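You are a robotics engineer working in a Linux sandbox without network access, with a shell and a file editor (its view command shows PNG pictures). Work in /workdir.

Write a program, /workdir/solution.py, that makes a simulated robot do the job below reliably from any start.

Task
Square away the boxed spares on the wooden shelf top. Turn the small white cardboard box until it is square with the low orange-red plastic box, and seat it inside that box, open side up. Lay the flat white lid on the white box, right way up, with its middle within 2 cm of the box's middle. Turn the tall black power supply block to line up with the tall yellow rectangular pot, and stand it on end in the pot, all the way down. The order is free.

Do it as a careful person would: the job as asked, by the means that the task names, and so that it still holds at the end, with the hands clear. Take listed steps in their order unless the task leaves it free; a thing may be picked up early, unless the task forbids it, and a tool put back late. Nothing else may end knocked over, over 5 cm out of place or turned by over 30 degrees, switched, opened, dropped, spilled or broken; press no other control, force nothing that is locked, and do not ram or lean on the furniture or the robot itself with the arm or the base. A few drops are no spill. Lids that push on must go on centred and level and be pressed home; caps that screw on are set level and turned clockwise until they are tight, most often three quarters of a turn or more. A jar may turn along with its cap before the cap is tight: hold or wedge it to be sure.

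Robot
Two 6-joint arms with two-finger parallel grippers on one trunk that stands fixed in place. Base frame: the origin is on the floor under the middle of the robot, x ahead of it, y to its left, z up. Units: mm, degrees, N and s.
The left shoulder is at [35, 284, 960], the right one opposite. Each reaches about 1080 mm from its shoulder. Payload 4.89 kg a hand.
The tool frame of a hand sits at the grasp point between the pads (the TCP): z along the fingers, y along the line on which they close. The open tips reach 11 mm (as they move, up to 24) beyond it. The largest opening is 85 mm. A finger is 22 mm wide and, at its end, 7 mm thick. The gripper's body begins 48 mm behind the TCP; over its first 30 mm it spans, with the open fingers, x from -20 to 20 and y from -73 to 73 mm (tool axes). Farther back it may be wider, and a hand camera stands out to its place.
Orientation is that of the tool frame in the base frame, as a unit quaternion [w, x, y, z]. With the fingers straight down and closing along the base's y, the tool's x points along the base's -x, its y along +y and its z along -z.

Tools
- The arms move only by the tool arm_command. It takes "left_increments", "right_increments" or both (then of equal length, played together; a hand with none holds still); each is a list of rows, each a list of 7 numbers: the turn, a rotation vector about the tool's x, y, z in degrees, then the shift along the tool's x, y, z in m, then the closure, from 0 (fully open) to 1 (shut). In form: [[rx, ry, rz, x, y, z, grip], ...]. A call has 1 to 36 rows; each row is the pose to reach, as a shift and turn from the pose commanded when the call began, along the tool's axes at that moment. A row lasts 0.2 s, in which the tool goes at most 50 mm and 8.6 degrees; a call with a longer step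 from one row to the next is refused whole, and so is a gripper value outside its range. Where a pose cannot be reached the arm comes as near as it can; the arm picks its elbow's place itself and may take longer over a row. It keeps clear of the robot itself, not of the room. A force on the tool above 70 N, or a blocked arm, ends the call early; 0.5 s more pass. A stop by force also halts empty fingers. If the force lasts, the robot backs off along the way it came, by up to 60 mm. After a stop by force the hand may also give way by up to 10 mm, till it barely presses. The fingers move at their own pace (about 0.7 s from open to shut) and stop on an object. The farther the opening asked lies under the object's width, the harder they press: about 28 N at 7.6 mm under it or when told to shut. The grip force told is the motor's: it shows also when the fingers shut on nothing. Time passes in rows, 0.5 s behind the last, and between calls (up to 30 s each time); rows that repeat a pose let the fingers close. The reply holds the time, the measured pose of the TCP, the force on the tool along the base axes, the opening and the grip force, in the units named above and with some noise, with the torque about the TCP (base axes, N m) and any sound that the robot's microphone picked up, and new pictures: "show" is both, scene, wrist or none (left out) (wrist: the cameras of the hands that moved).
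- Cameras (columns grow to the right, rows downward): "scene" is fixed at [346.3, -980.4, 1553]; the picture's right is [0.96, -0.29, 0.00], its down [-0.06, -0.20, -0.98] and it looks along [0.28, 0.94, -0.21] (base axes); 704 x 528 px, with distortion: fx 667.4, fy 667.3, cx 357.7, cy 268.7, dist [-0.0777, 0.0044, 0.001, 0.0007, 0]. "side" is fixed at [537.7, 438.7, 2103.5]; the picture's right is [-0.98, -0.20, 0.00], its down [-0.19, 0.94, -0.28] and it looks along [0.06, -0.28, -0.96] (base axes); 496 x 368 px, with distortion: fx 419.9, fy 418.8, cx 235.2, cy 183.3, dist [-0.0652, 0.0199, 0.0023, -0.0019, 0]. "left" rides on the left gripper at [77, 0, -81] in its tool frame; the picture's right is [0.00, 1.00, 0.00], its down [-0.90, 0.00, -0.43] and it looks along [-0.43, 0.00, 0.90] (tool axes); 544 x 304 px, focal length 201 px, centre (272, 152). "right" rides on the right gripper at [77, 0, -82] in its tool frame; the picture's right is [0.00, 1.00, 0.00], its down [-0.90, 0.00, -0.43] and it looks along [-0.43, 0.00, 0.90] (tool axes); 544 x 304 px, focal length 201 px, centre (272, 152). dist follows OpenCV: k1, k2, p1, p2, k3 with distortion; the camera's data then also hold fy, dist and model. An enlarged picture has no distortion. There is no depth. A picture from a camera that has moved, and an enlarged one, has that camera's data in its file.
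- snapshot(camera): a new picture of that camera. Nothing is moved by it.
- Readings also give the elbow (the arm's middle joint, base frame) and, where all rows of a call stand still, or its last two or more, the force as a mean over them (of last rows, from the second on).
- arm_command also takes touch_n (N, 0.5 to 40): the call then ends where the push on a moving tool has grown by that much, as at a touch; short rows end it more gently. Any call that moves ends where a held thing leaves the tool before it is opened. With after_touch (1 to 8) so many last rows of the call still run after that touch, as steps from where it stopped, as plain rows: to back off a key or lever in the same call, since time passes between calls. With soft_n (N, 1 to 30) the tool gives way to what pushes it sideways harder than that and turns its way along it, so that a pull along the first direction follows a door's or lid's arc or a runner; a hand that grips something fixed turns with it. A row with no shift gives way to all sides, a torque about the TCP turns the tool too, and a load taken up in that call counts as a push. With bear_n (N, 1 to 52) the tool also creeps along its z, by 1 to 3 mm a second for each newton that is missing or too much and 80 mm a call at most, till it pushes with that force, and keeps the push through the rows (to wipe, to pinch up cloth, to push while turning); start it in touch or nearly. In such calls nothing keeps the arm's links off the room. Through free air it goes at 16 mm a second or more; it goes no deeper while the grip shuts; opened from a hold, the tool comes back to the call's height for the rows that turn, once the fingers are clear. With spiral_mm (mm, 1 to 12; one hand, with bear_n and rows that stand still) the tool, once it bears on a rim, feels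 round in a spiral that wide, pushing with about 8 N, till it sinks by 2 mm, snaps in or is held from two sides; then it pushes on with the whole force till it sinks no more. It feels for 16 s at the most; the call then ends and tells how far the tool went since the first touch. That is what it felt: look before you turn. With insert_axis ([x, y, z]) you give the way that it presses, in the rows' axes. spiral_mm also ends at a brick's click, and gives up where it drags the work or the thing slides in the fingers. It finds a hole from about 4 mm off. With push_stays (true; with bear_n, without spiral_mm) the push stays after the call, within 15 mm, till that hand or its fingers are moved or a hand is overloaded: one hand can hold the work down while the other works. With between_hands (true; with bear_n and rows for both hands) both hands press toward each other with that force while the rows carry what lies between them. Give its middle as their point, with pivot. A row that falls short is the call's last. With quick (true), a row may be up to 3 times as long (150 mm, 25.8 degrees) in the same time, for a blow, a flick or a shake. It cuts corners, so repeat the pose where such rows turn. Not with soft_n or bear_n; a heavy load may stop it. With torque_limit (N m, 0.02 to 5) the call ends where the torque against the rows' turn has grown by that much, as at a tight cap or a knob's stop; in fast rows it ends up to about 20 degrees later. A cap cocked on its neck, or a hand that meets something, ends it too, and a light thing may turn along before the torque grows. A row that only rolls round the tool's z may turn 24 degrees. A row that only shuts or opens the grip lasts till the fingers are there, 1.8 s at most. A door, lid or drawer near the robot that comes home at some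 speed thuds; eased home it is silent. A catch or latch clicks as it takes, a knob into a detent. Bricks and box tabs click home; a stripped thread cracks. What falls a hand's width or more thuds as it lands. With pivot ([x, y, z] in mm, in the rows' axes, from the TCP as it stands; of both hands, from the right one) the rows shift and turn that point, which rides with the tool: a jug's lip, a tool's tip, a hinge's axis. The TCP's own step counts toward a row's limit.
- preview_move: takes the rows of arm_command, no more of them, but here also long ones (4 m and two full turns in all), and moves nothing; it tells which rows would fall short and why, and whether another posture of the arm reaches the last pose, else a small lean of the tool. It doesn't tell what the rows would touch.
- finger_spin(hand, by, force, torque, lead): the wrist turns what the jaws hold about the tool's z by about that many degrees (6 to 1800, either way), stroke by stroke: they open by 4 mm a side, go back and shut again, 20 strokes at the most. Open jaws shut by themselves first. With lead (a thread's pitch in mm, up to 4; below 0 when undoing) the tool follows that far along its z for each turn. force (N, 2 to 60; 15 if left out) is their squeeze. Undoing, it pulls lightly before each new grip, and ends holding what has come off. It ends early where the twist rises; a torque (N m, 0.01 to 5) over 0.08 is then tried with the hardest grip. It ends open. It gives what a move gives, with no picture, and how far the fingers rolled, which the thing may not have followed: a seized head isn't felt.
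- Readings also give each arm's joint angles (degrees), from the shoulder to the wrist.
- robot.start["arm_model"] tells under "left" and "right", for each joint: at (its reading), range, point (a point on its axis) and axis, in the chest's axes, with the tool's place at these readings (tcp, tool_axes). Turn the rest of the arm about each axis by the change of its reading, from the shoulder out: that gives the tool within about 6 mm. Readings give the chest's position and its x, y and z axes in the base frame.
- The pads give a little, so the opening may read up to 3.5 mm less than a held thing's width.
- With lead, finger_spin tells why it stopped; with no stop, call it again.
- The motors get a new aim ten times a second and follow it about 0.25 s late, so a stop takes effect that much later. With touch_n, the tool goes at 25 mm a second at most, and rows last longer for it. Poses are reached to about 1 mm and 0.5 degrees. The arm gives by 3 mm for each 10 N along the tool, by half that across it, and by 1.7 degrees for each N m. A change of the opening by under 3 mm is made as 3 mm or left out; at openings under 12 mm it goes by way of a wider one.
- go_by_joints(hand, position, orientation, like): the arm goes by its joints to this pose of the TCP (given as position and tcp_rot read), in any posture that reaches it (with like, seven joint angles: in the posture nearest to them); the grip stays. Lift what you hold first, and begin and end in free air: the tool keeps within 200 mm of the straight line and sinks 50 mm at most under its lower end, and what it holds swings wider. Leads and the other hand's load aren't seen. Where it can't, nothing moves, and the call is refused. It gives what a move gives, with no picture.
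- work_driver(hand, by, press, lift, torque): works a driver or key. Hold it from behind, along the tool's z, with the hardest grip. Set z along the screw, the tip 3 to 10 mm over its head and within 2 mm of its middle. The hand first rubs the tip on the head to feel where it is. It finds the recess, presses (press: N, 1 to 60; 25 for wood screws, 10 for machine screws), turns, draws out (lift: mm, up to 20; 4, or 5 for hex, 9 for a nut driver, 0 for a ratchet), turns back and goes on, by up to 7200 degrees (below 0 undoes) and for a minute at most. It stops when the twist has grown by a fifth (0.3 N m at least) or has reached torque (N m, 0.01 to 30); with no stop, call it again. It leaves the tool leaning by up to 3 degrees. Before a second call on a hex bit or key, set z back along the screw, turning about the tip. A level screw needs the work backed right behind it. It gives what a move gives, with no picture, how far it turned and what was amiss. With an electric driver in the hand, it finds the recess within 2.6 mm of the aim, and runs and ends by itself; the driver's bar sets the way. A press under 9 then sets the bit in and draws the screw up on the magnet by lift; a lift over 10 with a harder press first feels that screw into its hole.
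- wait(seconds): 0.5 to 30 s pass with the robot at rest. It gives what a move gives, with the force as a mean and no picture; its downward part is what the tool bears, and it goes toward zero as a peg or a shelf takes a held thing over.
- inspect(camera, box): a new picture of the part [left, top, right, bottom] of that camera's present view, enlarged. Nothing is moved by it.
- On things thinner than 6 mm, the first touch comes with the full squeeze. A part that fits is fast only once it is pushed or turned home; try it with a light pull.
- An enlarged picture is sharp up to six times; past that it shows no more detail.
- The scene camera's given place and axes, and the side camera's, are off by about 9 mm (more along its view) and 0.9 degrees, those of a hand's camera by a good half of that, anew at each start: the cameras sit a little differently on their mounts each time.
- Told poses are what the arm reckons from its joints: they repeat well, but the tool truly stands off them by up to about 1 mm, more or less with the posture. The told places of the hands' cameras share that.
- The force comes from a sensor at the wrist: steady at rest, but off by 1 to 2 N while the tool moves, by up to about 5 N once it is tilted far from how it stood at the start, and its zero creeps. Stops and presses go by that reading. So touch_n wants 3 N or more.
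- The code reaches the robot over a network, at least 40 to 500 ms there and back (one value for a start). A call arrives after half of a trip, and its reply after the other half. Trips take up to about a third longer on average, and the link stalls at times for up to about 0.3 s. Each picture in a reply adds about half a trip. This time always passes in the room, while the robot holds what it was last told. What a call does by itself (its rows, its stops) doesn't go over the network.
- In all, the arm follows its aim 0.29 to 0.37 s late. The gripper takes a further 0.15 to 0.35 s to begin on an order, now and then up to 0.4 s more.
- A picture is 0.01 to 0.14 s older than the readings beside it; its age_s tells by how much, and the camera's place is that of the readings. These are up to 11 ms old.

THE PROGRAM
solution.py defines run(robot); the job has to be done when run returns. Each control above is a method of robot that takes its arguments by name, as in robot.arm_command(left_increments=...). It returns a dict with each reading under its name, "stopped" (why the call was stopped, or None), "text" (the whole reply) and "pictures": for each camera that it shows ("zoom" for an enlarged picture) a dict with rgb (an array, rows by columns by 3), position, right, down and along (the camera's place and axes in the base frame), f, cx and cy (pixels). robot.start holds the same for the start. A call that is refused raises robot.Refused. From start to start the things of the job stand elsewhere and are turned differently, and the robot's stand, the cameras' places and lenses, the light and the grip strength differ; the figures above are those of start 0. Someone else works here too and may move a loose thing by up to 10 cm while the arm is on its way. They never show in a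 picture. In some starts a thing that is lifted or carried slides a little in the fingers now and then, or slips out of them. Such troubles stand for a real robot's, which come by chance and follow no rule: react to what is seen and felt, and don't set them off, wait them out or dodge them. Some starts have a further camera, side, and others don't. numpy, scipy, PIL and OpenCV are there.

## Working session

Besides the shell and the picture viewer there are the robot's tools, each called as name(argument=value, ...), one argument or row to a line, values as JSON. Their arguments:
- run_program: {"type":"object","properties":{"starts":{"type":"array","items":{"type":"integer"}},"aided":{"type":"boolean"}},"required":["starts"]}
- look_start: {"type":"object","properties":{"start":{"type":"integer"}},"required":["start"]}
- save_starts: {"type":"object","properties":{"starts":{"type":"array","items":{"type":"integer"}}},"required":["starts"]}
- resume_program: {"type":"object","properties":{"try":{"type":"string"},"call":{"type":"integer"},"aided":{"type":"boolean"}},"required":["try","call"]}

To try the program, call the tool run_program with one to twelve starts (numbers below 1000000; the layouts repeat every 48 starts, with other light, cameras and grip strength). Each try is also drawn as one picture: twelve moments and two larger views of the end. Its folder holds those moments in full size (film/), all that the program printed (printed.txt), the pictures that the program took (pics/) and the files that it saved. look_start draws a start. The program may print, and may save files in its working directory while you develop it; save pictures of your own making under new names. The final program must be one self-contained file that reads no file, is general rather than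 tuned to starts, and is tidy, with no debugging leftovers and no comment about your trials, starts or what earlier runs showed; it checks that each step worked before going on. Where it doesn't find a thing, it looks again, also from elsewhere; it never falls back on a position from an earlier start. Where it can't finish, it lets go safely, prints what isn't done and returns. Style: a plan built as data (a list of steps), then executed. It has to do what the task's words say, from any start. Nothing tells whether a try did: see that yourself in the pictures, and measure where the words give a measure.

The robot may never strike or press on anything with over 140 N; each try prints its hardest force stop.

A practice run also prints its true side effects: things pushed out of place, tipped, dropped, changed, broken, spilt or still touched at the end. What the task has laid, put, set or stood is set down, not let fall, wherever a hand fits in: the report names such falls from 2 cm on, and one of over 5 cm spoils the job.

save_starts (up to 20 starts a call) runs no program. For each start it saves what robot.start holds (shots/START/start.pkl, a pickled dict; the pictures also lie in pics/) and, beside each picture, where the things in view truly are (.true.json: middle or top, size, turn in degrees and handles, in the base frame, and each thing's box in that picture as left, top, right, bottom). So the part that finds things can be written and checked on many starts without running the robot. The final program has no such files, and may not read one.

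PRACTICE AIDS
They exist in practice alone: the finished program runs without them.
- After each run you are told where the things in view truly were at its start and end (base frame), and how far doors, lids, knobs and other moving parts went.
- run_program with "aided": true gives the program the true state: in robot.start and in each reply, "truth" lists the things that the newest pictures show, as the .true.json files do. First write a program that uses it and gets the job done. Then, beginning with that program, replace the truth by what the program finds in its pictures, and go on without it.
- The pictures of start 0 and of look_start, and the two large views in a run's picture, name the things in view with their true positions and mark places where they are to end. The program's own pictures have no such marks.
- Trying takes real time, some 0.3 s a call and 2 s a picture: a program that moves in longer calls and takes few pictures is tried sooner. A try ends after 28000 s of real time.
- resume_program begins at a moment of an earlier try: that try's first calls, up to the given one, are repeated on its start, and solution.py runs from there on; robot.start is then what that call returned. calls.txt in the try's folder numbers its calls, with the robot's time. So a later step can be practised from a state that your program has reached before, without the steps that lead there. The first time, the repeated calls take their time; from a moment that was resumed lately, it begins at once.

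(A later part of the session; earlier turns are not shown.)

View /workdir/dev/end43.png

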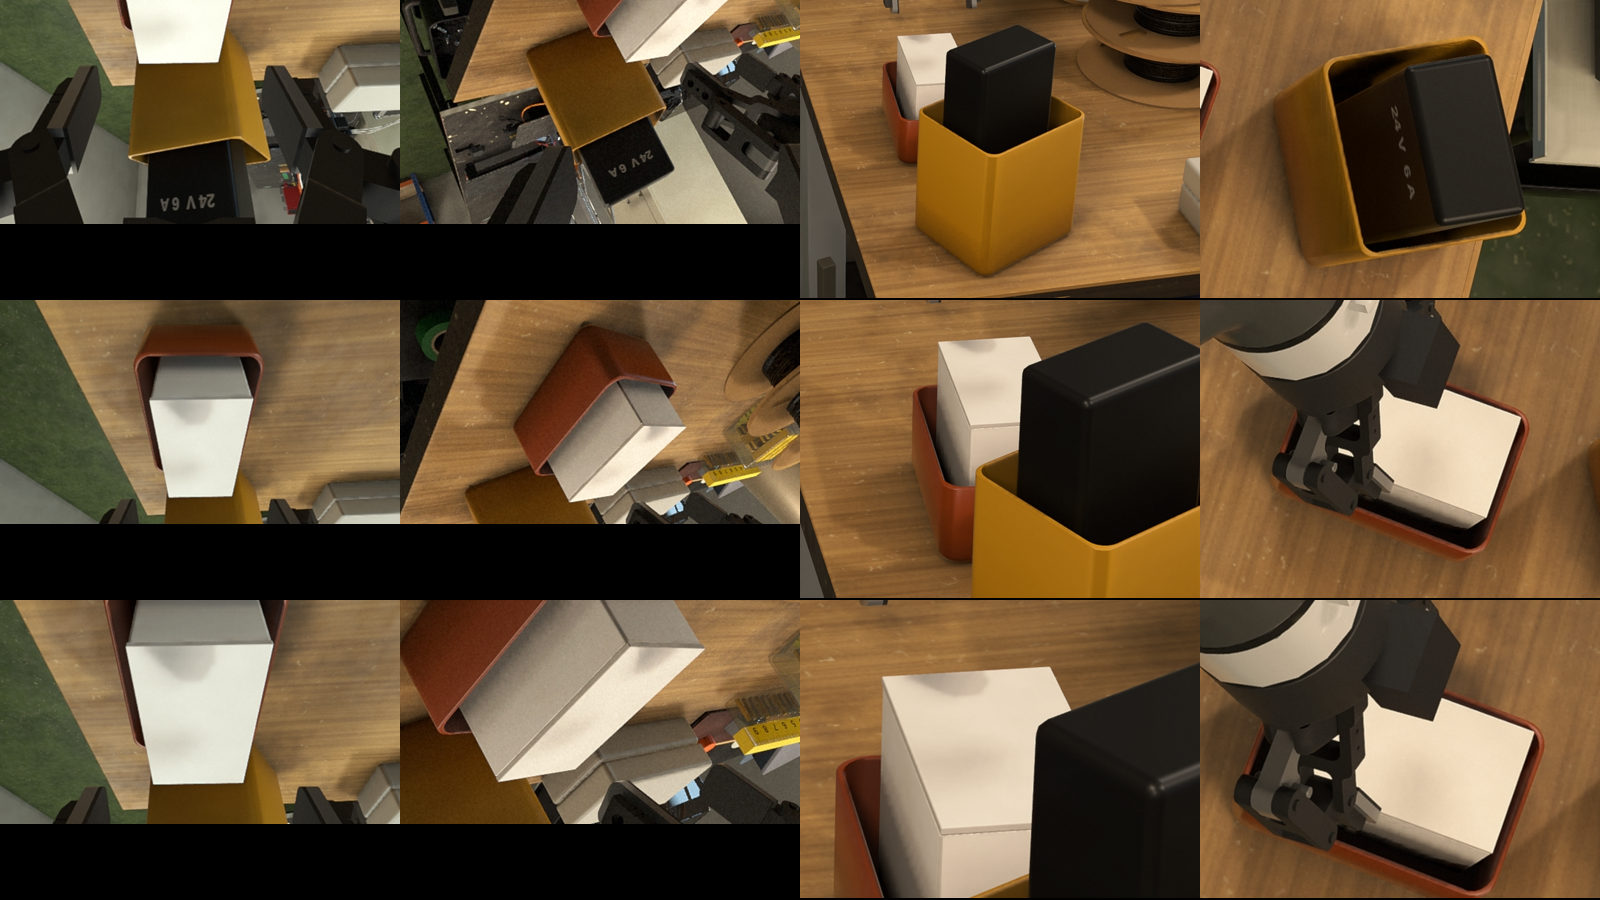

